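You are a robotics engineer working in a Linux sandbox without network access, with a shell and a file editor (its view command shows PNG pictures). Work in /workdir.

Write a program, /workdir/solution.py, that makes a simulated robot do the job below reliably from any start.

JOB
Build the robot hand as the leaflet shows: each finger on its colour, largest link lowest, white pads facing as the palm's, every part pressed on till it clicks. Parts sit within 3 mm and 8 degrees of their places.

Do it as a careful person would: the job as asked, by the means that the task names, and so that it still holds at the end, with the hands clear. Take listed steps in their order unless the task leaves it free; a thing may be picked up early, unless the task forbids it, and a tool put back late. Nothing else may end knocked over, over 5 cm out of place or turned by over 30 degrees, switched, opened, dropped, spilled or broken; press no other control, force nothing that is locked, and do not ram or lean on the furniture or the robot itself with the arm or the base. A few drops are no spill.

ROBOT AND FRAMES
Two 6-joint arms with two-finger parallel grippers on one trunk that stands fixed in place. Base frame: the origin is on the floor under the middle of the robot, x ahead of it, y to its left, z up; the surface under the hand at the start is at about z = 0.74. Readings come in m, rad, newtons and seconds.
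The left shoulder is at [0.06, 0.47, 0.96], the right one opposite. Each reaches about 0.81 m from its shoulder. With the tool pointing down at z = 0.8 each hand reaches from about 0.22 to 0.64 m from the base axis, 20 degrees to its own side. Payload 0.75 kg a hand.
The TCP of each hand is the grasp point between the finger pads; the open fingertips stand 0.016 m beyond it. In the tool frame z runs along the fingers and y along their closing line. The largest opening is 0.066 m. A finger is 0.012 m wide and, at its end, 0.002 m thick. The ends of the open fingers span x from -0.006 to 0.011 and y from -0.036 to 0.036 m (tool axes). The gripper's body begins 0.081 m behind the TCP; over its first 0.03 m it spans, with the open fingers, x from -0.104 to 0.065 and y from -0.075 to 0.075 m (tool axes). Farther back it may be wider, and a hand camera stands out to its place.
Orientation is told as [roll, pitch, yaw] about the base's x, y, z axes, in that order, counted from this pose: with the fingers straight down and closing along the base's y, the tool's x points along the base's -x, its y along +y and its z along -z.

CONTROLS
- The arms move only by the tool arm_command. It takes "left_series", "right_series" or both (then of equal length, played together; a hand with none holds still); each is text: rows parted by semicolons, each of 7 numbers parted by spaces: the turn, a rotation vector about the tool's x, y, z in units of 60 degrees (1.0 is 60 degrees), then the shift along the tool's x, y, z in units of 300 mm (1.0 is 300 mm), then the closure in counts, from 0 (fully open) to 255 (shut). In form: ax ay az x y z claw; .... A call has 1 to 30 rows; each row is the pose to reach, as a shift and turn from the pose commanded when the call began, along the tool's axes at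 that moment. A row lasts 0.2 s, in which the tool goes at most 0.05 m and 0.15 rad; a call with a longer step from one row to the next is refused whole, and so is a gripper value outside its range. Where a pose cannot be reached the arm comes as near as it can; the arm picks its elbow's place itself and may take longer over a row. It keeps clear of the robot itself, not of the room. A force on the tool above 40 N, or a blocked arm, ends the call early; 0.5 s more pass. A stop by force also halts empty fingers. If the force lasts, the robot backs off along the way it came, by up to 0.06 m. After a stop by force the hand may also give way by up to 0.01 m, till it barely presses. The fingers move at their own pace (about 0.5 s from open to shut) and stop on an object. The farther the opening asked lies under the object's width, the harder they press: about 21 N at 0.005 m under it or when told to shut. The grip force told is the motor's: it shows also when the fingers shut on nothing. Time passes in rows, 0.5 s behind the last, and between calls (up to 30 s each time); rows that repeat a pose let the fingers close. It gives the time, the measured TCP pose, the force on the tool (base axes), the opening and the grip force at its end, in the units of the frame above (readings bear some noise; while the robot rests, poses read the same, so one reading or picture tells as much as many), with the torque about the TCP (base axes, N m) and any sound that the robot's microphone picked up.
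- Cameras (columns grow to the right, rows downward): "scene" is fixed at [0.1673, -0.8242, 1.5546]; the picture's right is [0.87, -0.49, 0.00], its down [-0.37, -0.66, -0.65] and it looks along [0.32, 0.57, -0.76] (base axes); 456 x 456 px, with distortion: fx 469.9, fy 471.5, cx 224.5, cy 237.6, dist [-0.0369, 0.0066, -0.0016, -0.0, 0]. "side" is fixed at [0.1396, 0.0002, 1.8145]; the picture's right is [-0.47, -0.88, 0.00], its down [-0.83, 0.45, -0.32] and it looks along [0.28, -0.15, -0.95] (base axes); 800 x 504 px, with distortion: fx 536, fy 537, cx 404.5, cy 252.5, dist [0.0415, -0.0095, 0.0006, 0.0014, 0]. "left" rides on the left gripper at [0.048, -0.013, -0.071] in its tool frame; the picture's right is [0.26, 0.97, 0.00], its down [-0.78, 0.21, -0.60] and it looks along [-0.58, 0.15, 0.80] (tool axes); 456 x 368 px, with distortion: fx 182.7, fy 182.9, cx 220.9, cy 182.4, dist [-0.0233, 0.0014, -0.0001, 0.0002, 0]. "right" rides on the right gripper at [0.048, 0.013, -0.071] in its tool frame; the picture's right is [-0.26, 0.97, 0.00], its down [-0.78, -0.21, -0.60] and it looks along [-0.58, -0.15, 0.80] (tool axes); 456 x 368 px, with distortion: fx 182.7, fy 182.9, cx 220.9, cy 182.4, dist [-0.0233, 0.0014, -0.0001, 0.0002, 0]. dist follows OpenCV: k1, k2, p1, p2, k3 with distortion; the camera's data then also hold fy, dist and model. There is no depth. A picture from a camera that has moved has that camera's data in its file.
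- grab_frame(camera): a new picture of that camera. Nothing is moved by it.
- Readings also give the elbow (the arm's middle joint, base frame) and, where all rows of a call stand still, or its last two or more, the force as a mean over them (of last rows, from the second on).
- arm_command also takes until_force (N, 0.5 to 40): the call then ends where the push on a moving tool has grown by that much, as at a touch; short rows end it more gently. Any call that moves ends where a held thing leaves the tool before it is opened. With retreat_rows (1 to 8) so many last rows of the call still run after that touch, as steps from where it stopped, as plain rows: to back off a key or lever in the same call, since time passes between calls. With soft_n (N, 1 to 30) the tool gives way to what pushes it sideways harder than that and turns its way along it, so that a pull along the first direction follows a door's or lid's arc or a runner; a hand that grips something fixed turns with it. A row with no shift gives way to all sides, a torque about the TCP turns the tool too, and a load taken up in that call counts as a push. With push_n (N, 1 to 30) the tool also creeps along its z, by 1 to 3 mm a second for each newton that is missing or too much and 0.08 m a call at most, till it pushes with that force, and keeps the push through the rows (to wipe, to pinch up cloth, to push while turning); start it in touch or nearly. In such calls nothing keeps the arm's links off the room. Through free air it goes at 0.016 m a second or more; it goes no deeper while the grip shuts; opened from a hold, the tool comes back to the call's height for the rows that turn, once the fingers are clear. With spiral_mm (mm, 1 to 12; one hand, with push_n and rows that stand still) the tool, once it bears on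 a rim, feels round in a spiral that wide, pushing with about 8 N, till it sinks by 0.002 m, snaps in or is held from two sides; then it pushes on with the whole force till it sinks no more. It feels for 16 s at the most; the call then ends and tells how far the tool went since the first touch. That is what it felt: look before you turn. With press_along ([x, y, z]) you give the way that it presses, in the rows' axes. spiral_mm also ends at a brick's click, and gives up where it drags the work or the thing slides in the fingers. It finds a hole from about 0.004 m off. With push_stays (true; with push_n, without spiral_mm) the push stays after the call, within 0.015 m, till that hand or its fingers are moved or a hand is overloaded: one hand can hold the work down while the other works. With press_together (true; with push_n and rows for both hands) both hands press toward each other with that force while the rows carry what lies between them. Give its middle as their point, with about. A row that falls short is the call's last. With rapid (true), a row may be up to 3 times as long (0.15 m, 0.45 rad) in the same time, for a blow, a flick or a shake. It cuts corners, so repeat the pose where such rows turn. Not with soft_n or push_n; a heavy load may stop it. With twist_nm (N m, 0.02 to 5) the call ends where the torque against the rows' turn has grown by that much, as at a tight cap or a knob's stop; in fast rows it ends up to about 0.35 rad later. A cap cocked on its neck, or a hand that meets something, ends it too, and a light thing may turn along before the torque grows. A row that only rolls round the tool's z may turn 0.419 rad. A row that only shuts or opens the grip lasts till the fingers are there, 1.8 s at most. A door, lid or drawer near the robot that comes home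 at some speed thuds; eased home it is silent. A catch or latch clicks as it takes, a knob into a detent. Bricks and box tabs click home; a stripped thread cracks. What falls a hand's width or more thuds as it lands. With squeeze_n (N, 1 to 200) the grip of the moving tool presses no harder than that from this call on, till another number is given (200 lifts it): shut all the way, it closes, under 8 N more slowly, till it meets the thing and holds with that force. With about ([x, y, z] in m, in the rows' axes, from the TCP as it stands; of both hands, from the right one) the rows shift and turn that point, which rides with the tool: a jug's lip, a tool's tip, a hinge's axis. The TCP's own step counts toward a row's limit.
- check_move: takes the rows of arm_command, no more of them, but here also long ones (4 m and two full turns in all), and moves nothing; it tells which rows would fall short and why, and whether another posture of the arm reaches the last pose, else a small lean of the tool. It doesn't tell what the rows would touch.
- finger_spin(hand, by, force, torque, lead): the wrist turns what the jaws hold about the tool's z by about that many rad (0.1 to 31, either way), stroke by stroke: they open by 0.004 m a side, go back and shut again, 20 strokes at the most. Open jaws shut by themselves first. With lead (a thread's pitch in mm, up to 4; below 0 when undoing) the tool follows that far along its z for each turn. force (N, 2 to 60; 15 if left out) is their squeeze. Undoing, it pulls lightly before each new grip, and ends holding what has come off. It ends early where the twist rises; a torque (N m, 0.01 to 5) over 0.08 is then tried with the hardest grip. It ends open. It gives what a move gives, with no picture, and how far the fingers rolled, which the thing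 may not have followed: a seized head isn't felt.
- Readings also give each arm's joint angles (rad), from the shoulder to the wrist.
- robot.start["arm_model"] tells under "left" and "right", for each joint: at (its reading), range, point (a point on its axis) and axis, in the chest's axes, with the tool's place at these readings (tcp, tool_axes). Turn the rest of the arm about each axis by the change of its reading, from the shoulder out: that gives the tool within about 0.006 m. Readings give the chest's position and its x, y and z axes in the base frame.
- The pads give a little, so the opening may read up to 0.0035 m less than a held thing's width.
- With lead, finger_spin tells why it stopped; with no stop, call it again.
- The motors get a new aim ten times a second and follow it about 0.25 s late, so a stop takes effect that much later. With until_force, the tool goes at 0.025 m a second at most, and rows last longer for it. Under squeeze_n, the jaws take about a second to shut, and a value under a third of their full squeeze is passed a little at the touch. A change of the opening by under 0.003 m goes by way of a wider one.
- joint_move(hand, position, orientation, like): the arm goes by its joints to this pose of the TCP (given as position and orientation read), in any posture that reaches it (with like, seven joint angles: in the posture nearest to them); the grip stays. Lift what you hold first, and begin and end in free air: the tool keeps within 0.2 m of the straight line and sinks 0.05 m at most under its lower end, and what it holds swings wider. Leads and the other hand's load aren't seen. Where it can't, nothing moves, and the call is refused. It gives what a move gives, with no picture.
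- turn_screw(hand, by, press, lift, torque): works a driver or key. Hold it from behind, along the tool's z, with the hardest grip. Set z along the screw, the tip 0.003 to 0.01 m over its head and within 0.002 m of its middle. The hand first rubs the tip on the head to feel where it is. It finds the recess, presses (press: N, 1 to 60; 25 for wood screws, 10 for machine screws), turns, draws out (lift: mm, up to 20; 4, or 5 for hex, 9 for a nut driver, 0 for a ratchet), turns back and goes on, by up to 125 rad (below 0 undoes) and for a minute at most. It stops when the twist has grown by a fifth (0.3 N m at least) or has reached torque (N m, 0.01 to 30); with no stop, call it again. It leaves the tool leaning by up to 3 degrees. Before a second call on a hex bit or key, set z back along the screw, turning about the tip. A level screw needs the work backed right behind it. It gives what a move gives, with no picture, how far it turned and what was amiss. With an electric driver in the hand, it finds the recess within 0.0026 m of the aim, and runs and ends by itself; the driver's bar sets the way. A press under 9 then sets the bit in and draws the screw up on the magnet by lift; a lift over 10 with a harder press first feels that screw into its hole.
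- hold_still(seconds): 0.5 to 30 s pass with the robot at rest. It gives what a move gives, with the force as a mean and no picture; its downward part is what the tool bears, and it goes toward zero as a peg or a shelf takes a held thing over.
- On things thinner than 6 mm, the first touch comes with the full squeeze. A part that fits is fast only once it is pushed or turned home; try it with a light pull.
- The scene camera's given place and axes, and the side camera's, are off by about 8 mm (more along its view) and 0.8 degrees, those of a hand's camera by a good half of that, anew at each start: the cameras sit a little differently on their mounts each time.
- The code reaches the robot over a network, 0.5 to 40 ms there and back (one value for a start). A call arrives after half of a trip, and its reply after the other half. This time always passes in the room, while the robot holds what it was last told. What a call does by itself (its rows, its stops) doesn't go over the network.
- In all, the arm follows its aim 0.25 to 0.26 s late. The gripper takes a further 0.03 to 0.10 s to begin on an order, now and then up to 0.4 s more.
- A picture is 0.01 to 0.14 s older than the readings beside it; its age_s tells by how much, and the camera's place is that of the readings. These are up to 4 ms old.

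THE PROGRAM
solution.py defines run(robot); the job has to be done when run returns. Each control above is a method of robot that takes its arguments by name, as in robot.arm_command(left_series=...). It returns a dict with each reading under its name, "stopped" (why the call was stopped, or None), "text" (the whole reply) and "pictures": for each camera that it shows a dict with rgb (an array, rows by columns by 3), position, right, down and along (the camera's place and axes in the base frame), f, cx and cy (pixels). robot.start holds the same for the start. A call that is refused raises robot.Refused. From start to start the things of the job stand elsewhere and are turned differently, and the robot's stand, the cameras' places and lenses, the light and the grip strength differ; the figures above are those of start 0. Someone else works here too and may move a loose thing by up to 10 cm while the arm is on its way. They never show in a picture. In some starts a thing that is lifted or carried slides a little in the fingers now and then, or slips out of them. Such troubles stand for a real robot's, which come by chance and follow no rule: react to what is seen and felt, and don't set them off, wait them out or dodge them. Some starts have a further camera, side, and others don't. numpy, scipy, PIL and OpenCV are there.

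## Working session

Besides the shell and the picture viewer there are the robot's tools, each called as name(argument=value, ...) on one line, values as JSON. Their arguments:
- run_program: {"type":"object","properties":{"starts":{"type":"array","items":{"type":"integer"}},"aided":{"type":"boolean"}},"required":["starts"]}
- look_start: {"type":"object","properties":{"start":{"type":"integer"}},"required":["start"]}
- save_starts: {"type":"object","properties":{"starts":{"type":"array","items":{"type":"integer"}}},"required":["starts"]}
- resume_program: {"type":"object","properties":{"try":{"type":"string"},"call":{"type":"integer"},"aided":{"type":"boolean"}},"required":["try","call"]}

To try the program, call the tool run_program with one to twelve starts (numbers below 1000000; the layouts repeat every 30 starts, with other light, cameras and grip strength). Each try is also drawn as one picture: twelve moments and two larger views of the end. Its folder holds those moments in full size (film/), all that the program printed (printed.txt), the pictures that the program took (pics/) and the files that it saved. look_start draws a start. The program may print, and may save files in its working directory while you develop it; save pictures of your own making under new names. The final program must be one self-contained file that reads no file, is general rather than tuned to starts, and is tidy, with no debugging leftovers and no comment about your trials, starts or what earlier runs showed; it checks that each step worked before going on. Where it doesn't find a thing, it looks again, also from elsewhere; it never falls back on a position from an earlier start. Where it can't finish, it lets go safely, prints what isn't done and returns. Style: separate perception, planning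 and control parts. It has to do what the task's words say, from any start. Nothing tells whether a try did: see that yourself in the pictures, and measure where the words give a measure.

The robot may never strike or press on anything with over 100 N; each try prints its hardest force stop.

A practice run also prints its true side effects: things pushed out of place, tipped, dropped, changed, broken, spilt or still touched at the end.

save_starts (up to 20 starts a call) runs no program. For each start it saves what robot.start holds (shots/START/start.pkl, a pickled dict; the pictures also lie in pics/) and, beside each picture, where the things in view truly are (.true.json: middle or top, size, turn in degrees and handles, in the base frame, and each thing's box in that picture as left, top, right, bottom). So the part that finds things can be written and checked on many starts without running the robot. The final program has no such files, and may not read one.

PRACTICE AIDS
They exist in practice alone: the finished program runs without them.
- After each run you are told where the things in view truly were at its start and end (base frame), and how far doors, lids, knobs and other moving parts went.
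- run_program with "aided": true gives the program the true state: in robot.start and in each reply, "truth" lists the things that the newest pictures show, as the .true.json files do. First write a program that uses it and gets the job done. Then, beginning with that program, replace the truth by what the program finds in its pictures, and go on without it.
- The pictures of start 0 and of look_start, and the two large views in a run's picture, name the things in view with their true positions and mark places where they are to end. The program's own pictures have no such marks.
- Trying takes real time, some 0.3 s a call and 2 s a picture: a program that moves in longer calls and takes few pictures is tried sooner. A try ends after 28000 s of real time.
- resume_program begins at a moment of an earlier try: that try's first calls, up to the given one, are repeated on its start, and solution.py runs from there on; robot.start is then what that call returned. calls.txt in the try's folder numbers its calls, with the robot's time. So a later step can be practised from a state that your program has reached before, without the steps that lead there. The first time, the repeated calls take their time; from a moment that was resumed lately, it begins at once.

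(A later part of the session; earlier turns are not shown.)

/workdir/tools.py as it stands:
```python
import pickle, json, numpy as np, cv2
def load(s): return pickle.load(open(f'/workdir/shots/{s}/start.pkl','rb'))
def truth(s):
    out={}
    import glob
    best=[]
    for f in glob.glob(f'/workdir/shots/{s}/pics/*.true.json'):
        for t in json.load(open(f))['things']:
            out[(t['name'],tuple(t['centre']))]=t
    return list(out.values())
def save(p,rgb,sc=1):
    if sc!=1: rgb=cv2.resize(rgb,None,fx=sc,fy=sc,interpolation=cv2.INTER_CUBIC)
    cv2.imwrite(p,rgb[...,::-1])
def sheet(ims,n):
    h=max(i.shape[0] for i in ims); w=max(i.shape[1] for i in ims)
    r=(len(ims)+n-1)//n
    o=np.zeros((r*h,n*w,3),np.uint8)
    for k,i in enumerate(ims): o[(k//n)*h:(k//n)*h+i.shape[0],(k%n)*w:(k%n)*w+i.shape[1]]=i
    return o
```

run_program(starts=[0], aided=true)

```text
start 0: the program ran to its end; ended at 36 s after 41 calls; force stops 0; side effects: none; picture: runs/003_start0/film.png
truly, at the start (base frame, m): red knuckle middle [0.316, -0.108, 0.768], turned 91.0 degrees; red long link middle [0.409, -0.369, 0.763], turned -165.0 degrees; red short link middle [0.322, -0.478, 0.758], turned -147.0 degrees; fingertip middle [0.375, 0.035, 0.755], turned -175.0 degrees; green knuckle middle [0.507, 0.212, 0.768], turned 69.0 degrees; green long link middle [0.268, -0.248, 0.763], turned -65.0 degrees; green short link middle [0.555, 0.082, 0.758], turned -100.0 degrees; fingertip middle [0.336, -0.565, 0.755], turned -128.0 degrees; blue knuckle middle [0.492, -0.323, 0.768], turned 162.0 degrees; blue long link middle [0.573, -0.105, 0.763], turned -73.0 degrees; blue short link middle [0.365, 0.08, 0.758], turned -134.0 degrees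; fingertip middle [0.25, -0.129, 0.755], turned 157.0 degrees; yellow knuckle middle [0.452, 0.055, 0.768], turned -32.0 degrees; yellow long link middle [0.502, -0.517, 0.763], turned 13.0 degrees; yellow short link middle [0.26, -0.078, 0.758], turned 88.0 degrees; fingertip middle [0.546, -0.014, 0.755], turned -15.0 degrees
truly, at the end (base frame, m): red knuckle middle [0.316, -0.108, 0.768], turned 91.0 degrees; red long link middle [0.409, -0.369, 0.763], turned -165.0 degrees; red short link middle [0.322, -0.478, 0.758], turned -147.0 degrees; fingertip middle [0.375, 0.035, 0.755], turned -175.0 degrees; green knuckle middle [0.507, 0.212, 0.768], turned 69.0 degrees; green long link middle [0.268, -0.248, 0.763], turned -65.0 degrees; green short link middle [0.555, 0.082, 0.758], turned -100.0 degrees; fingertip middle [0.336, -0.565, 0.755], turned -128.0 degrees; blue knuckle middle [0.492, -0.323, 0.768], turned 162.0 degrees; blue long link middle [0.573, -0.105, 0.763], turned -73.0 degrees; blue short link middle [0.365, 0.08, 0.758], turned -134.0 degrees; fingertip middle [0.25, -0.129, 0.755], turned 157.0 degrees; yellow knuckle middle [0.452, 0.055, 0.768], turned -32.0 degrees; yellow long link middle [0.502, -0.517, 0.763], turned 13.0 degrees; yellow short link middle [0.26, -0.078, 0.758], turned 88.0 degrees; fingertip middle [0.546, -0.014, 0.755], turned -15.0 degrees
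fall short': 'row 1 (row 1: joint 2 at its end (1 is at the shoulder); short by 0.257 m and 0.0 rad; no clear posture reaches the last pose from here)', 'truth': [{'name': 'red knuckle', 'centre': [0.316, -0.108, 0.768], 'size': [0.035, 0.039, 0.057], 'yaw': 91.0, 'tilt': 0, 'foot_top_z': [0.74, 0.797]}, {'name': 'red long link', 'centre': [0.409, -0.369, 0.763], 'size': [0.028, 0.034, 0.047], 'yaw': -165.0, 'tilt': 0, 'foot_top_z': [0.74, 0.787]}, {'name': 'red short link', 'centre': [0.322, -0.478, 0.758], 'size': [0.024, 0.024, 0.036], 'yaw': -147.0, 'tilt': 0, 'foot_top_z': [0.74, 0.776]}, {'name': 'fingertip', 'centre': [0.375, 0.035, 0.755], 'size': [0.024, 0.024, 0.03], 'yaw': -175.0, 'tilt': 0, 'foot_top_z': [0.74, 0.77]}, {'name': 'green knuckle', 'centre': [0.507, 0.212, 0.768], 'size': [0.035, 0.039, 0.057], 'yaw': 69.0, 'tilt': 0, 'foot_top_z': [0.74, 0.797]}, {'name': 'green long link', 'centre': [0.268, -0.248, 0.763], 'size': [0.028, 0.034, 0.047], 'yaw': -65.0, 'tilt': 0, 'foot_top_z': [0.74, 0.787]}, {'name': 'green short link', 'centre': [0.555, 0.082, 0.758], 'size': [0.024, 0.024, 0.036], 'yaw': -100.0, 'tilt': 0, 'foot_top_z': [0.74, 0.776]}, {'name': 'fingertip', 'centre': [0.336, -0.565, 0.755], 'size': [0.024, 0.024, 0.03], 'yaw': -128.0, 'tilt': 0, 'foot_top_z': [0.74, 0.77]}, {'name': 'blue knuckle', 'centre': [0.492, -0.323, 0.768], 'size': [0.035, 0.039, 0.057], 'yaw': 162.0, 'tilt': 0, 'foot_top_z': [0.74, 0.797]}, {'name': 'blue long link', 'centre': [0.573, -0.105, 0.763], 'size': [0.028, 0.034, 0.047], 'yaw': -73.0, 'tilt': 0, 'foot_top_z': [0.74, 0.787]}, {'name': 'blue short link', 'centre': [0.365, 0.08, 0.758], 'size': [0.024, 0.024, 0.036], 'yaw': -134.0, 'tilt': 0, 'foot_top_z': [0.74, 0.776]}, {'name': 'fingertip', 'centre': [0.25,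 -0.129, 0.755], 'size': [0.024, 0.024, 0.03], 'yaw': 157.0, 'tilt': 0, 'foot_top_z': [0.74, 0.77]}, {'name': 'yellow knuckle', 'centre': [0.452, 0.055, 0.768], 'size': [0.035, 0.039, 0.057], 'yaw': -32.0, 'tilt': 0, 'foot_top_z': [0.74, 0.797]}, {'name': 'yellow long link', 'centre': [0.502, -0.517, 0.763], 'size': [0.028, 0.034, 0.047], 'yaw': 13.0, 'tilt': 0, 'foot_top_z': [0.74, 0.787]}, {'name': 'yellow short link', 'centre': [0.26, -0.078, 0.758], 'size': [0.024, 0.024, 0.036], 'yaw': 88.0, 'tilt': 0, 'foot_top_z': [0.74, 0.776]}, {'name': 'fingertip', 'centre': [0.546, -0.014, 0.755], 'size': [0.024, 0.024, 0.03], 'yaw': -15.0, 'tilt': 0, 'foot_top_z': [0.74, 0.77]}], 'pictures': {}}
```

```bash
cd /workdir; ls -R runs/003_start0 | head -80; cut -c1-700 runs/003_start0/printed.txt | head -120; head -20 runs/003_start0/calls.txt | cut -c1-200
```

```text
runs/003_start0:
calls.txt
film
film.png
log.pkl
pics
printed.txt
solution.py

runs/003_start0/film:
00_0s.png
01_6s.png
02_6s.png
03_12s.png
04_18s.png
05_18s.png
06_18s.png
07_23s.png
08_29s.png
09_34s.png
10_34s.png
11_36s.png

runs/003_start0/pics:
000_left.json
000_left.png
000_right.json
000_right.png
000_scene.json
000_scene.png
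000_side.json
000_side.png
003_right.json
003_right.png
005_right.json
005_right.png
008_right.json
008_right.png
010_right.json
010_right.png
012_right.json
012_right.png
017_right.json
017_right.png
019_right.json
019_right.png
022_right.json
022_right.png
023_scene.json
023_scene.png
024_side.json
024_side.png
['Refused', 'start']
[{'name': 'red knuckle', 'centre': [0.316, -0.108, 0.768], 'size': [0.035, 0.039, 0.057], 'yaw': 91.0, 'tilt': 0, 'foot_top_z': [0.74, 0.797]}, {'name': 'red long link', 'centre': [0.409, -0.369, 0.763], 'size': [0.028, 0.034, 0.047], 'yaw': -165.0, 'tilt': 0, 'foot_top_z': [0.74, 0.787]}, {'name': 'red short link', 'centre': [0.322, -0.478, 0.758], 'size': [0.024, 0.024, 0.036], 'yaw': -147.0, 'tilt': 0, 'foot_top_z': [0.74, 0.776]}, {'name': 'fingertip', 'centre': [0.375, 0.035, 0.755], 'size': [0.024, 0.024, 0.03], 'yaw': -175.0, 'tilt': 0, 'foot_top_z': [0.74, 0.77]}, {'name': 'green knuckle', 'centre': [0.507, 0.212, 0.768], 'size': [0.035, 0.039, 0.057], 'yaw': 69.0, 'tilt': 0, 'foot_t
GO left [0.3, 0.4, 1.0] 1.4s [] 2.2 [ 0.5 -0.8  0. ] [-0.29  0.23 -0.11] [2.0, -1.1, 1.2] 0.0659
time_s: 2.2
left_position: [0.3005, 0.3992, 1.0]
left_orientation: [-0.005, 0.004, -0.002]
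left_ft_force: [2.0, -1.1, 1.2]
left_wrist_torque: [0.09, 0.09, 0.02]
left_finger_gap: 0.0659
left_finger_force: 0.0
left_joint angles: [0.281, -0.333, 0.0, 2.117, 0.007, 1.361, 0.278]
left_elbow: [0.0194, 0.4782, 1.2619]
right_position: [0.4274, -0.2782, 1.0303]
right_orientation: [-0.007, 0.014, 0.002]
right_ft_force: [0.6, 0.8, 0.8]
right_wrist_torque: [0.0, 0.01, 0.01]
right_finger_gap: 0.0657
right_finger_force: 0.0
right_joint angles: [0.482, 0.199, 0.0, 1.412, 0.002, 1.546, 0.478]
right_elbow: [0.1638, -0.4155, 1.2435]
left joints allow a turn about the tool's z of: [3.316, -2.793]
chest position: [-0.0, -0.0, 0.96]
chest axes: [[1.0, 0.0, 0.0], [0.0, 1.0, 0.0], [0.0, 0.0, 1.0]]
['stopped', 'text', 'time_s', 'left_position', 'left_orientation', 'left_ft_force', 'left_wrist_torque', 'left_finger_gap', 'left_finger_force', 'left_joint angles', 'left_elbow', 'right_position', 'right_orientation', 'right_ft_force', 'right_wrist_torque', 'right_finger_gap', 'right_finger_force', 'right_joint angles', 'right_elbow', "left joints allow a turn about the tool's z of", 'chest position', 'chest axes', 'truth', 'pictures']
GO right [0.42, -0.16, 0.95] 1.1s [] 3.7 [-4.3 -1.1  3.2] [-0.52  0.29  0.23] [-3.9, -2.9, 0.0] 0.0657
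PIC right 1.1s ['right']
taken
['stopped', 'text', 'taken', 'truth', 'pictures']
GO right [0.42, -0.16, 0.9] 0.8s [] 4.9 [0.4 2.6 6.1] [ 0.12 -0.29  0.17] [0.0, 1.2, 1.8] 0.0657
PIC right 1.0s ['right']
GO right [0.42, -0.16, 0.9] 0.7s [] 6.0 [0.3 1.6 4.9] [-0.11 -0.4   0.17] [-0.9, -0.4, 1.5] 0.0327
PIC right 1.2s ['right']
GO right [0.42, -0.16, 0.9] 0.9s [] 7.2 [0.  1.2 2. ] [-0.11 -0.46  0.17] [1.9, 1.5, 1.4] 0.0
PIC right 0.9s ['right']
GO right [0.44, -0.16, 0.9] 1.2s [] 8.8 [ 0.6 -0.5 -7.3] [-0.96  0.51 -0.23] [2.6, 3.5, -1.2] 0.0653
PIC right 1.0s ['right']
GO right [0.42, -0.16, 0.95] 1.0s [] 10.3 [-0.3 -0.3  0.1] [-0.29 -0.4  -0.12] [-4.3, -1.8, -1.6] 0.0653
GO right [0.492, -0.323, 0.9] 1.2s [] 12.0 [5.  0.2 5.2] [ 0.17 -0.63 -0.29] [-0.3, 0.0, 0.8] 0.0653
GO right [0.492, -0.323, 0.83] 1.2s [] 13.2 [4.5 0.3 5.1] [ 0.17 -0.63 -0.23] [0.5, 0.3, 1.5] 0.0653
PIC right 0.9s ['right']
GO right [0.492, -0.323, 0.83] 1.2s [] 14.5 [ 2.7 -0.2  2.5] [ 0.29 -0.4   0.06] [-0.3, -0.8, 0.5] 0.0653
PIC right 1.1s ['right']
GO right [0.492, -0.323, 0.83] 2.2s [] 17.7 [1.7 0.1 2.5] [ 0.27 -0.09 -0.34] [-1.2, 0.0, -0.6] 0.0653
PIC right 1.3s ['right']
PIC scene 0.9s ['scene']
PIC side 1.4s ['side']
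GO right [0.492, -0.323, 0.83] 0.8s [] 18.7 [1.6 0.1 2.4] [ 0.27 -0.09 -0.34] [-0.4, -0.9, 0.2] 0.0653
GO right [0.493, -0.323, 0.83] 0.8s [] 19.6 [0.3 0.  2.4] [ 0.31  0.02 -0.34] [-2.4, -1.2, 0.8] 0.0653
GO right [0.494, -0.323, 0.83] 0.9s [] 20.5 [-0.5  0.1  2.3] [ 0.22  0.11 -0.29] [-2.7, -1.7, 0.3] 0.0653
GO right [0.495, -0.323, 0.83] 0.9s [] 21.4 [-0.5  0.5  2.2] [ 0.22  0.11 -0.23] [-3.9, -1.6, 1.3] 0.0653
GO right [0.496, -0.323, 0.83] 0.8s [] 22.4 [0.  1.1 2.9] [ 0.22  0.11 -0.23] [-3.5, -1.1, 0.8] 0.0653
GO right [0.497, -0.323, 0.83] 0.6s [] 23.3 [-0.7  1.2  2.7] [ 0.27  0.09 -0.11] [-4.1, -0.6, 0.0] 0.0653
GO right [0.497, -0.323, 0.83] 1.3s [] 24.2 [-0.5  1.2  2.7] [ 0.25  0.04 -0.11] [-2.9, -2.0, 0.3] 0.0653
GO right [0.497, -0.322, 0.83] 0.9s [] 25.2 [-0.4  0.   2.8] [ 0.25  0.04 -0.11] [-3.5, -0.8, 0.3] 0.0653
GO right [0.497, -0.321, 0.83] 0.6s [] 26.1 [-0.1 -0.9  2.5] [ 0.27  0.09 -0.11] [-4.9, -1.7, 0.0] 0.0653
GO right [0.497, -0.32, 0.83] 0.7s [] 27.0 [ 0.1 -1.8  2.5] [ 0.27  0.09 -0.11] [-1.7, -0.3, 1.4] 0.0653
GO right [0.497, -0.319, 0.83] 0.8s [] 27.9 [ 0.4 -1.7  1.9] [ 0.27  0.09 -0.11] [-3.3, -1.5, 0.4] 0.0653
GO right [0.497, -0.318, 0.83] 0.7s [] 28.9 [-0.1 -1.2  1.5] [ 0.27  0.09 -0.11] [-3.1, -0.8, 0.0] 0.0653
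GO right [0.497, -0.318, 0.83] 1.1s [] 29.8 [ 0.  -1.2  1.5] [ 0.27  0.09 -0.11] [-3.3, -1.2, -0.2] 0.0653
GO right [0.497, -0.318, 0.831] 0.8s [] 30.7 [-0.1 -1.1  0.6] [ 0.27  0.09 -0.11] [-3.1, -0.5, -0.3] 0.0653
GO right [0.497, -0.318, 0.832] 0.8s [] 31.6 [ 0.2 -1.3  0.5] [ 0.2   0.24 -0.11] [-3.8, -1.9, -0.3] 0.0653
GO right [0.497, -0.318, 0.833] 0.8s [] 32.6 [-0.1 -1.3 -0.4] [ 0.23  0.35 -0.11] [-2.5, -1.7, 0.2] 0.0653
GO right [0.497, -0.318, 0.834] 0.9s [] 33.5 [-0.8 -1.4 -1.4] [ 0.16  0.49 -0.11] [-2.8, -1.6, -0.5] 0.0653
GO right [0.497, -0.318, 0.835] 0.8s [] 34.4 [-0.9 -1.3 -2. ] [ 0.07  0.58 -0.12] [-3.0, -1.6, 0.1] 0.0653
time_s: 35.9
left_position: [0.2998, 0.3997, 1.0003]
left_orientation: [-0.008, 0.0, -0.002]
left_ft_force: [-0.2, -0.7, -0.3]
left_mean force: [0.44, -0.42, 0.09]
left_wrist_torque: [0.03, 0.0, -0.01]
left_finger_gap: 0.0659
left_finger_force: 0.0
left_joint angles: [0.278, -0.339, 0.0, 2.121, 0.009, 1.36, 0.274]
left_elbow: [0.0187, 0.4804, 1.2631]
right_position: [0.4962, -0.3192, 0.8336]
right_orientation: [0.01, 0.002, 1.258]
right_ft_force: [-1.4, -1.7, -1.4]
right_mean force: [-2.39, -0.8, -0.45]
right_wrist_torque: [0.0, -0.11, 0.02]
right_finger_gap: 0.0653
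right_finger_force: 0.0
right_joint angles: [0.33, 0.541, 0.0, 1.566, 0.005, 1.044, -0.932]
right_elbow: [0.2543, -0.4021, 1.188]
chest position: [-0.0, -0.0, 0.96]
chest axes: [[1.0, 0.0, 0.0], [0.0, 1.0, 0.0], [0.0, 0.0, 1.0]]
{'stopped': None, 'text': 'right hand would fall short: row 1 (row 1: joint 2 at its end (1 is at the shoulder); short by 0.257 m and 0.0 rad; no clear posture reaches the last pose from here)', 'right hand would fall short': 'row 1 (row 1: joint 2 at its end (1 is at the shoulder); short by 0.257 m and 0.0 rad; no clear posture reaches the last pose from here)', 'truth': [{'name': 'red knuckle', 'centre': [0.316, -0.108, 0.768], 'size': [0.035, 0.039, 0.057], 'yaw': 91.0, 'tilt': 0, 'foot_top_z': [0.74, 0.797]}, {'name': 'red long link', 'centre': [0.409, -0.369, 0.763], 'size': [0.028, 0.034, 0.047], 'yaw': -165.0, 'tilt': 0, 'foot_top_z': [0.74, 0.787]}, {'name': 'red short link', 'centre
1 2.2 s arm_command
2 3.7 s arm_command
3 3.8 s grab_frame
4 4.9 s arm_command
5 4.9 s grab_frame
6 6.0 s arm_command
7 6.0 s grab_frame
8 7.2 s arm_command
9 7.2 s grab_frame
10 8.8 s arm_command
11 8.8 s grab_frame
12 10.3 s arm_command
13 12.0 s arm_command
14 13.2 s arm_command
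15 13.2 s grab_frame
16 14.5 s arm_command
17 14.5 s grab_frame
18 17.7 s arm_command
19 17.7 s grab_frame
20 17.7 s grab_frame
```

View /workdir/runs/003_start0/film.png

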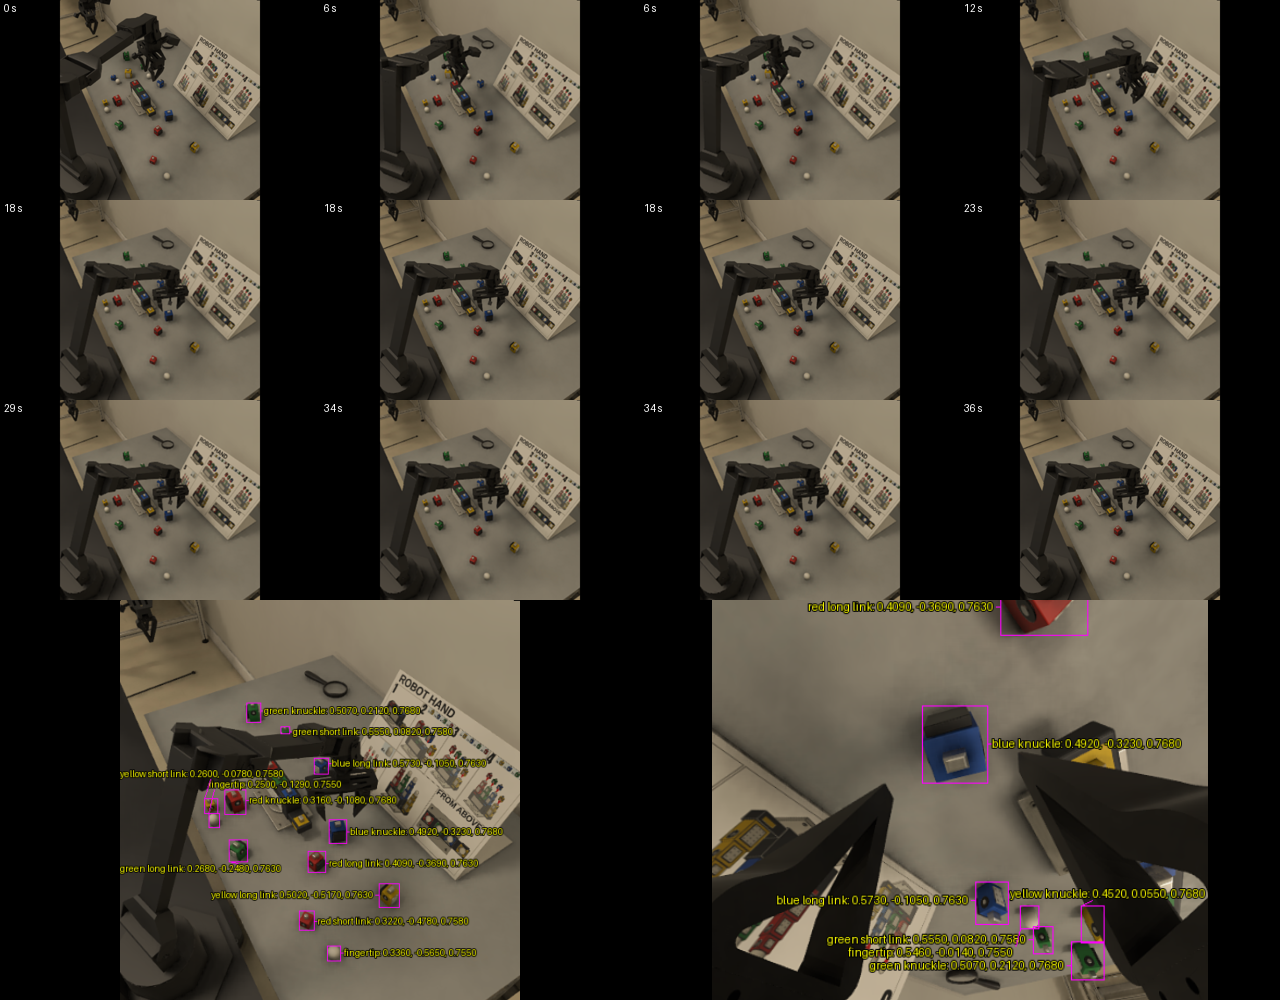

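```bash
cd /workdir; python3 -c "
from tools import *
ims=[cv2.imread(f'runs/003_start0/pics/{n:03d}_right.png')[...,::-1] for n in (3,5,8,10,12,17,19,22)]
save('v/a.png',sheet(ims[:4],2),2)
save('v/b.png',sheet(ims[4:],2),2)
"
```

```text
(no output)
```

View /workdir/v/a.png

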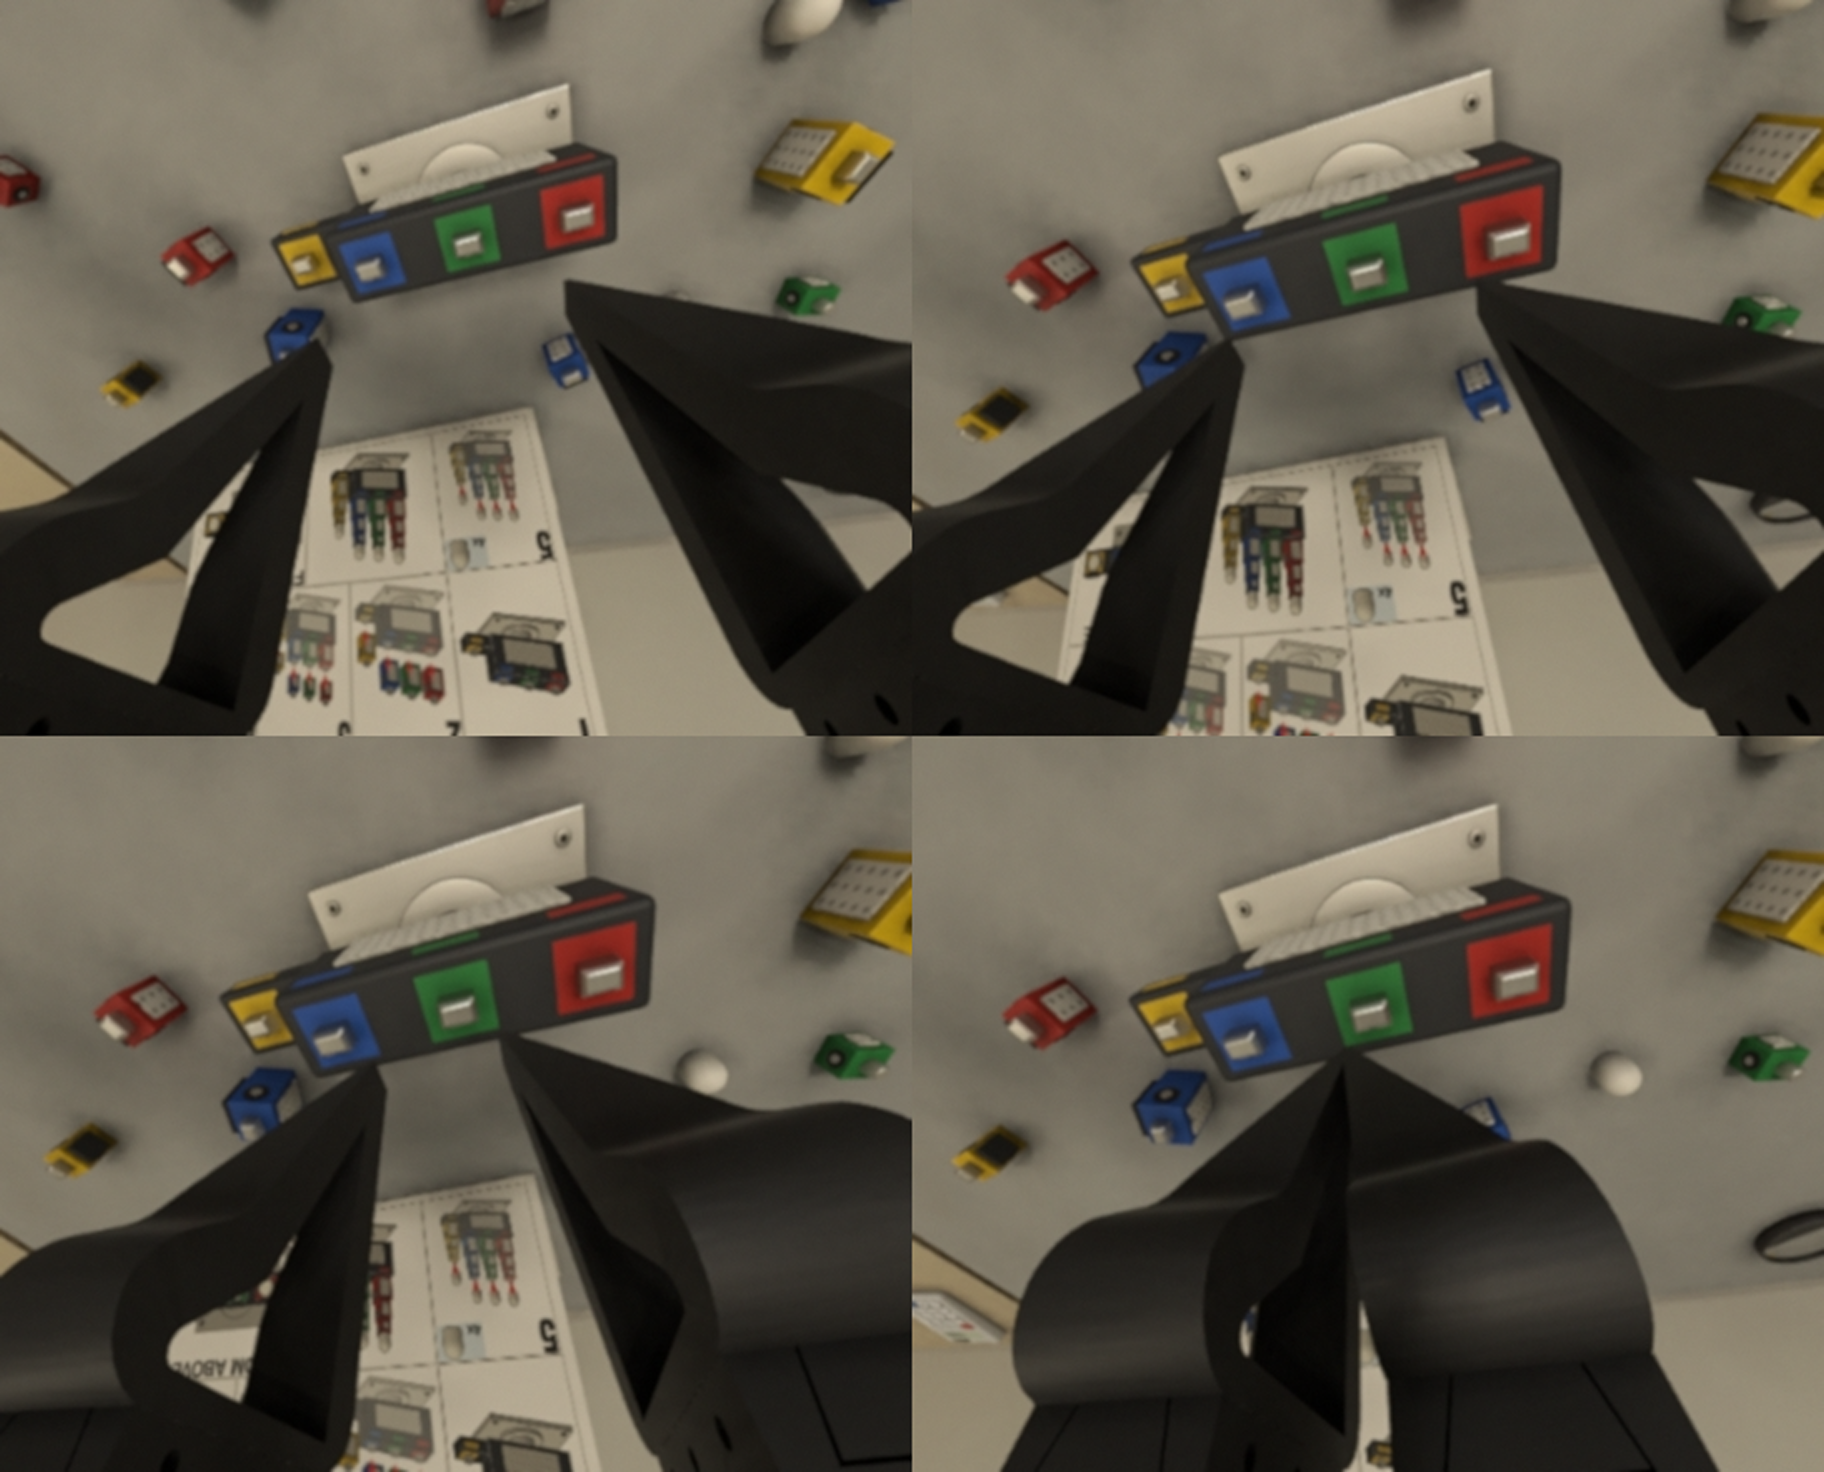

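View /workdir/v/b.png

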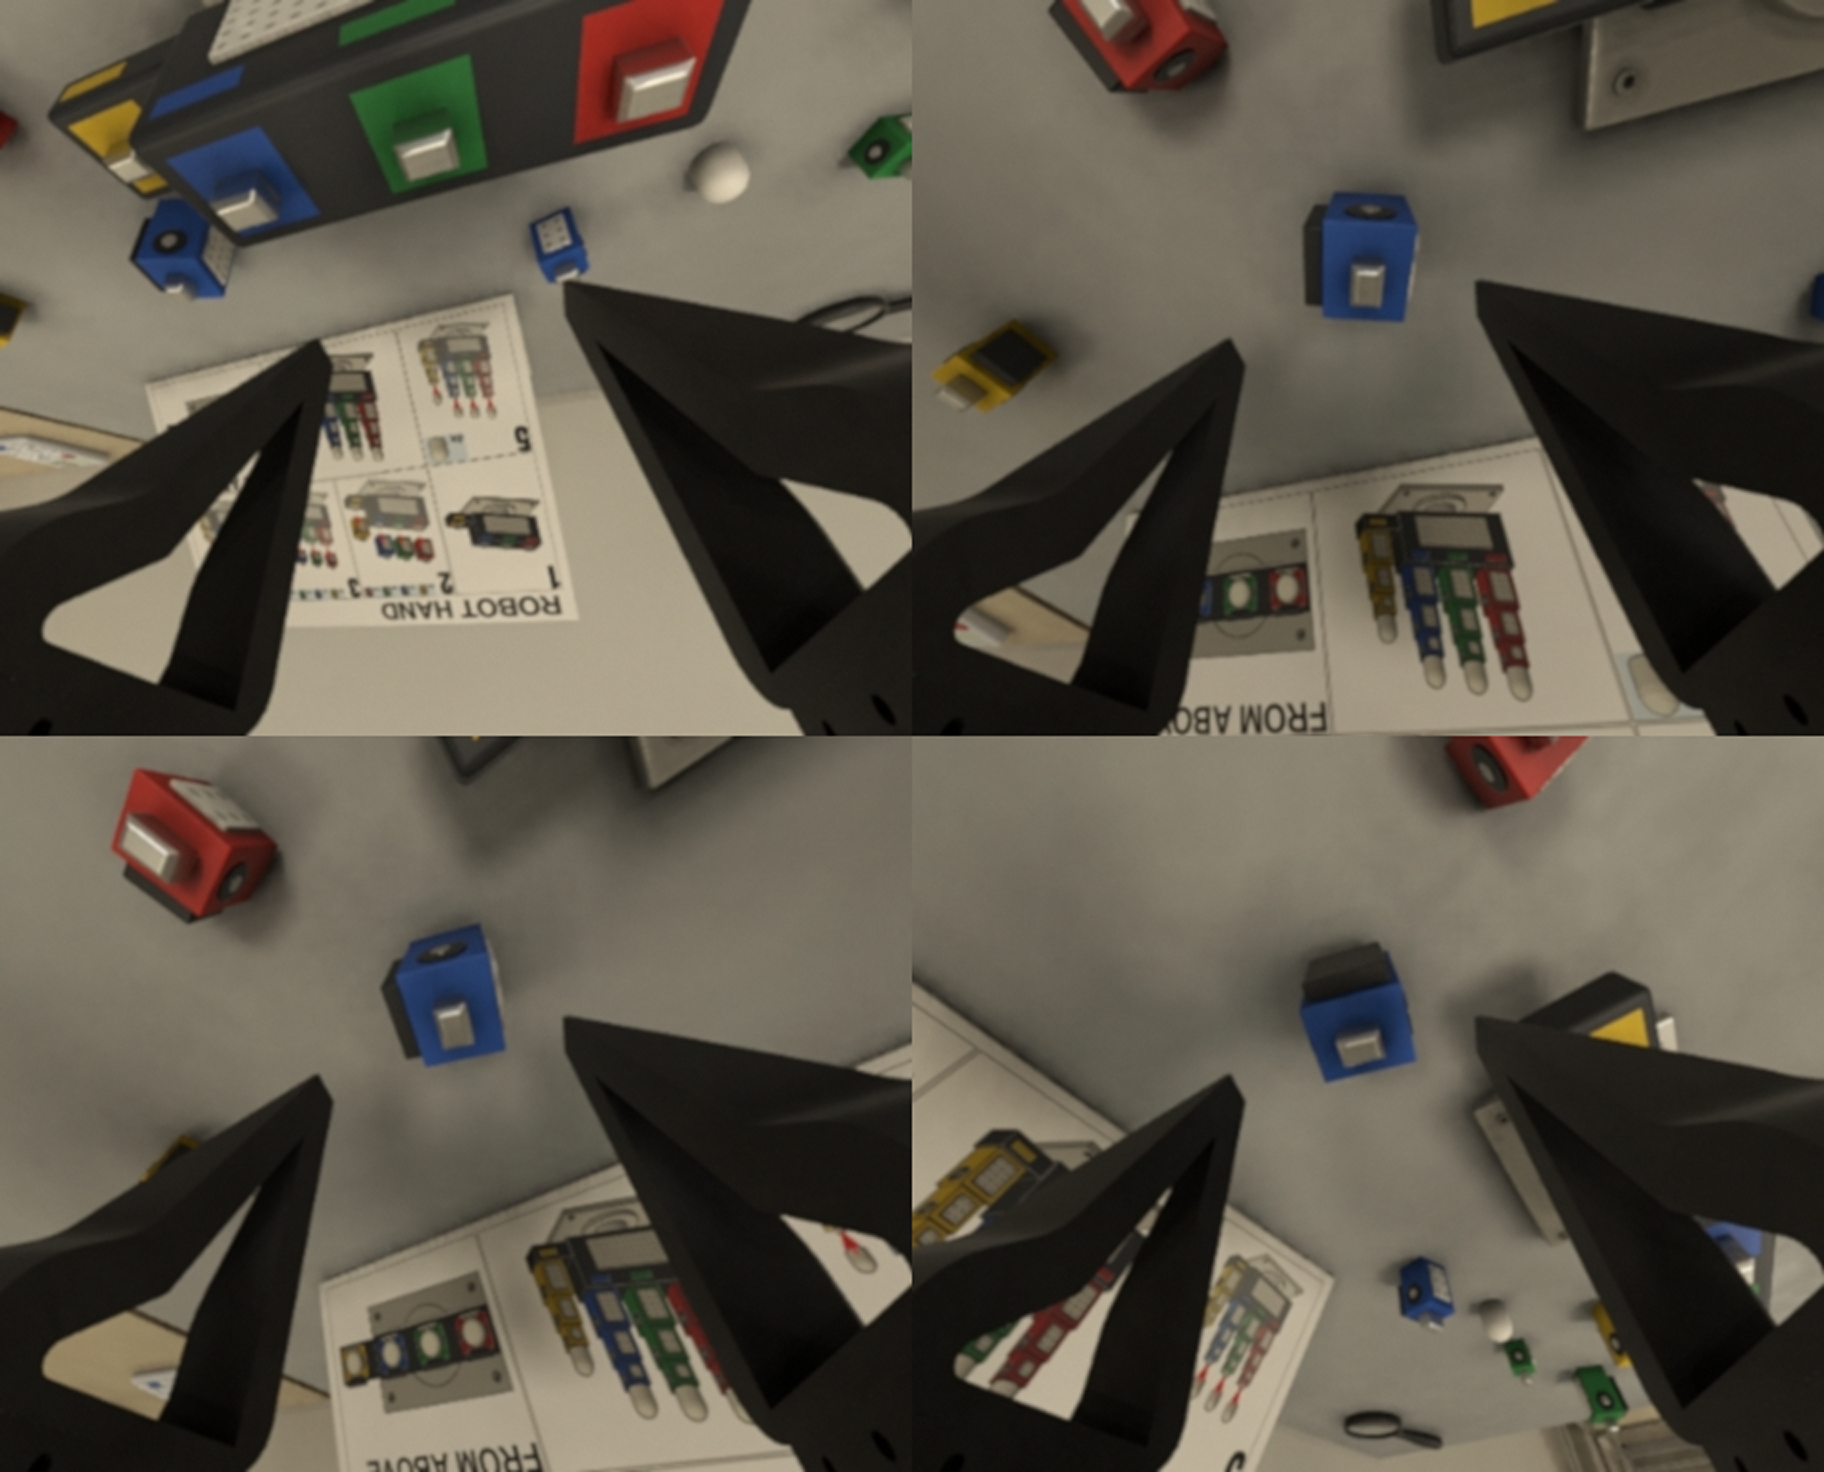

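```bash
cd /workdir; cat > exlib.py <<'E'
import numpy as np, time, pickle
from scipy.spatial.transform import Rotation as Rot
R0=np.diag([-1.,1,-1])
def pose(r,h): return np.array(r[h+'_position']), Rot.from_euler('xyz',r[h+'_orientation']).as_matrix()@R0
def ori(yaw,pitch=0,roll=0): return Rot.from_euler('xyz',np.radians([roll,pitch,yaw])).as_matrix()@R0
def rows(p,R,p1,R1,claw,hold=1,step=0.04):
    d=R.T@(p1-p); w=Rot.from_matrix(R.T@R1).as_rotvec()
    n=max(1,int(np.ceil(max(np.linalg.norm(d)/step,np.linalg.norm(w)/0.14))))
    o=[]
    for k in list(range(1,n+1))+[n]*hold:
        o.append(' '.join('%.5f'%x for x in [*(w*k/n/np.radians(60)),*(d*k/n/0.3)])+' %d'%claw)
    return ';'.join(o)
class X:
    def __init__(s,robot):
        s.robot=robot; s.r=robot.start; s.log=[]
        s.cmd={h:pose(s.r,h) for h in('left','right')}; s.claw={'left':0,'right':0}
    def go(s,h,p,R,claw=None,hold=1,step=0.04,**k):
        if claw is not None: s.claw[h]=claw
        r=s.robot.arm_command(**{h+'_series':rows(*s.cmd[h],np.array(p),R,s.claw[h],hold,step)},**k)
        s.cmd[h]=(np.array(p),R); s.r=r
        print('GO',h,np.round(p,3),r['time_s'],np.round(1000*(pose(r,h)[0]-p),1),np.round(np.degrees(Rot.from_matrix(pose(r,h)[1]@R.T).as_rotvec()),2),r[h+'_ft_force'],r[h+'_finger_gap'],r['stopped'])
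        return r
    def pic(s,c,tag=''):
        r=s.robot.grab_frame(camera=c)
        s.log.append(dict(cam=c,tag=tag,pic=r['pictures'][c],truth=r.get('truth'),read={k:v for k,v in s.r.items() if k not in('pictures','truth','text')}))
        return r['pictures'][c]
    def dump(s): pickle.dump(s.log,open('log.pkl','wb'))
E
cat exlib.py > solution.py; cat >> solution.py <<'E'
def run(robot):
    x=X(robot)
    x.go('left',[0.3,0.45,1.0],ori(0)); x.go('right',[0.3,-0.5,1.0],ori(0))
    x.pic('scene','clear'); x.pic('side','clear')
    for cl in (0,64,128,192,255,0):
        x.go('left',[0.3,0.45,1.0],ori(0),claw=cl,hold=4); x.pic('left','claw')
    for h,name,p,z in (('left','green knuckle',(0.507,0.212),0.825),('right','red long link',(0.409,-0.369),0.815),('right','red short link',(0.322,-0.478),0.802),('right','fingertip',(0.336,-0.565),0.80)):
        x.go(h,[*p,0.95],ori(0))
        yaws=(0,-45,-90,-135,-90,0,45,90) if h=='left' else (0,45,90,135,90,0,-45,-90)
        seen=set()
        for yw in yaws:
            if yw in seen: x.go(h,[*p,z],ori(yw)); continue
            seen.add(yw)
            x.go(h,[*p,z],ori(yw)); x.pic(h,name)
            if name!='red long link' or abs(yw)<50:
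                d=np.array([np.cos(np.radians(yw)),np.sin(np.radians(yw))])
                x.go(h,[*(np.array(p)-0.02*d),z],ori(yw,-25)); x.pic(h,name)
                x.go(h,[*p,z],ori(yw))
        x.go(h,[*p,0.95],ori(0))
        if h=='left': x.go('left',[0.3,0.45,1.0],ori(0))
    for h in ('right','left'):
        x.go(h,[0.40,-0.16,0.95],ori(0))
        for y in (-0.25,-0.19,-0.13,-0.07):
            x.go(h,[0.43,y,0.89],ori(0)); x.pic(h,'palm')
            x.go(h,[0.38,y,0.89],ori(0)); x.pic(h,'palm')
            x.go(h,[0.36,y,0.86],ori(0,-20)); x.pic(h,'palm')
            x.go(h,[0.38,y,0.89],ori(0))
        for yw in ((45,90,135,90,0,-45,-90,0) if h=='right' else (-45,-90,-135,-90,0,45,0)):
            x.go(h,[0.43,-0.16,0.91],ori(yw)); x.pic(h,'palm')
        x.go(h,[0.40,-0.16,0.98],ori(0))
        x.go(h,[0.3,-0.5 if h=='right' else 0.45,1.0],ori(0))
    x.dump()
E
```

```text
(no output)
```

run_program(starts=[0], aided=true)

```text
start 0: the program ran to its end; ended at 246 s after 236 calls; force stops 1, the hardest at 41 N; side effects: none; picture: runs/004_start0/film.png
truly, at the start (base frame, m): red knuckle middle [0.316, -0.108, 0.768], turned 91.0 degrees; red long link middle [0.409, -0.369, 0.763], turned -165.0 degrees; red short link middle [0.322, -0.478, 0.758], turned -147.0 degrees; fingertip middle [0.375, 0.035, 0.755], turned -175.0 degrees; green knuckle middle [0.507, 0.212, 0.768], turned 69.0 degrees; green long link middle [0.268, -0.248, 0.763], turned -65.0 degrees; green short link middle [0.555, 0.082, 0.758], turned -100.0 degrees; fingertip middle [0.336, -0.565, 0.755], turned -128.0 degrees; blue knuckle middle [0.492, -0.323, 0.768], turned 162.0 degrees; blue long link middle [0.573, -0.105, 0.763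], turned -73.0 degrees; blue short link middle [0.365, 0.08, 0.758], turned -134.0 degrees; fingertip middle [0.25, -0.129, 0.755], turned 157.0 degrees; yellow knuckle middle [0.452, 0.055, 0.768], turned -32.0 degrees; yellow long link middle [0.502, -0.517, 0.763], turned 13.0 degrees; yellow short link middle [0.26, -0.078, 0.758], turned 88.0 degrees; fingertip middle [0.546, -0.014, 0.755], turned -15.0 degrees
truly, at the end (base frame, m): red knuckle middle [0.316, -0.108, 0.768], turned 91.0 degrees; red long link middle [0.409, -0.369, 0.763], turned -165.0 degrees; red short link middle [0.322, -0.478, 0.758], turned -147.0 degrees; fingertip middle [0.375, 0.035, 0.755], turned -175.0 degrees; green knuckle middle [0.507, 0.212, 0.768], turned 69.0 degrees; green long link middle [0.268, -0.248, 0.763], turned -65.0 degrees; green short link middle [0.555, 0.082, 0.758], turned -100.0 degrees; fingertip middle [0.309, -0.628, 0.755], turned -128.0 degrees; blue knuckle middle [0.492, -0.323, 0.768], turned 162.0 degrees; blue long link middle [0.573, -0.105, 0.763], turned -73.0 degrees; blue short link middle [0.365, 0.08, 0.758], turned -134.0 degrees; fingertip middle [0.25, -0.129, 0.755], turned 157.0 degrees; yellow knuckle middle [0.452, 0.055, 0.768], turned -32.0 degrees; yellow long link middle [0.502, -0.517, 0.763], turned 13.0 degrees; yellow short link middle [0.26, -0.078, 0.758], turned 88.0 degrees; fingertip middle [0.546, -0.014, 0.755], turned -15.0 degrees
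69.1] [0.   0.11 0.  ] [-1.5, 2.4, -0.4] 0.0657 None
GO left [ 0.38 -0.25  0.89] 208.4 [-56.4 241.   56.4] [ 1.2   0.63 -0.29] [4.2, -6.9, 0.8] 0.0657 None
GO left [ 0.36 -0.25  0.86] 209.8 [-56.9 241.8  57.5] [ 1.24  0.51 -0.07] [1.8, -5.1, -0.8] 0.0657 None
GO left [ 0.38 -0.25  0.89] 211.1 [-55.7 242.1  68.5] [ 0.   -0.29  0.11] [-2.8, 6.5, -1.8] 0.0657 None
GO left [ 0.43 -0.19  0.89] 212.2 [-53.3 243.1  57.2] [0.97 0.75 0.39] [4.4, -6.1, 0.7] 0.0657 None
GO left [ 0.38 -0.19  0.89] 213.4 [-55.2 241.6  58.6] [ 0.97  0.51 -0.18] [2.8, -5.6, 0.1] 0.0657 None
GO left [ 0.36 -0.19  0.86] 214.8 [-56.6 242.   59.4] [1.13 0.4  0.24] [1.5, -4.8, -0.9] 0.0657 None
GO left [ 0.38 -0.19  0.89] 216.1 [-57.5 243.7  68. ] [ 0.   -0.29  0.  ] [-1.6, 3.9, -0.8] 0.0657 None
GO left [ 0.43 -0.13  0.89] 217.2 [-54.4 242.   58. ] [0.91 0.81 0.39] [4.1, -4.1, 0.5] 0.0657 None
GO left [ 0.38 -0.13  0.89] 218.4 [-55.9 240.7  60.3] [ 0.8   0.57 -0.12] [3.4, -4.8, 0.4] 0.0657 None
GO left [ 0.36 -0.13  0.86] 219.7 [-56.9 240.6  61.9] [0.76 0.81 0.27] [1.7, -4.0, 0.2] 0.0657 None
GO left [ 0.38 -0.13  0.89] 221.1 [-56.9 241.5  68. ] [-0.29 -0.12  0.23] [-2.0, 3.0, -0.5] 0.0657 None
GO left [ 0.43 -0.07  0.89] 222.2 [-54.8 240.2  61. ] [0.28 0.8  0.28] [3.6, -4.1, -0.7] 0.0657 None
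GO left [ 0.38 -0.07  0.89] 223.3 [-56.7 239.9  62.3] [ 0.52  0.8  -0.  ] [3.3, -3.4, 0.4] 0.0657 None
GO left [ 0.36 -0.07  0.86] 224.7 [-58.  242.2  63.5] [0.48 0.58 0.29] [2.1, -3.5, -0.1] 0.0657 None
GO left [ 0.38 -0.07  0.89] 226.1 [-58.5 243.1  67.9] [-0.4  -0.29  0.17] [-2.7, 2.4, -1.2] 0.0657 None
GO left [ 0.43 -0.16  0.91] 228.0 [-55.6 245.2  68.8] [0.08 0.24 0.6 ] [-3.4, 4.1, -1.3] 0.0657 None
GO left [ 0.43 -0.16  0.91] 229.9 [-56.  243.5  68.8] [0.11 0.23 0.62] [0.4, 0.5, -0.5] 0.0657 None
GO left [ 0.43 -0.16  0.91] 231.9 [-56.1 243.4  68.8] [0.16 0.24 0.58] [-1.6, 1.4, 0.1] 0.0657 None
GO left [ 0.43 -0.16  0.91] 233.8 [-55.9 243.2  68.7] [0.11 0.23 0.1 ] [-1.1, 1.9, -0.4] 0.0657 None
GO left [ 0.43 -0.16  0.91] 237.0 [-55.8 243.1  68.5] [0.11 0.11 0.29] [-1.4, 3.1, -0.2] 0.0657 None
GO left [ 0.43 -0.16  0.91] 238.9 [-56.1 243.1  68.4] [0.16 0.16 0.21] [0.6, 0.0, 0.7] 0.0657 None
GO left [ 0.43 -0.16  0.91] 240.9 [-56.6 242.6  68.3] [-0.    0.29  0.63] [-0.2, -0.2, 0.3] 0.0657 None
GO left [ 0.4  -0.16  0.98] 242.0 [-58.1 239.7  55.4] [ 0.97  0.8  -0.12] [1.2, -1.0, -1.6] 0.0657 None
GO left [0.3  0.45 1.  ] 245.9 [-60.4 236.8  60.2] [-1.78 -0.12  0.17] [-0.9, -2.4, -1.7] 0.0657 None
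```

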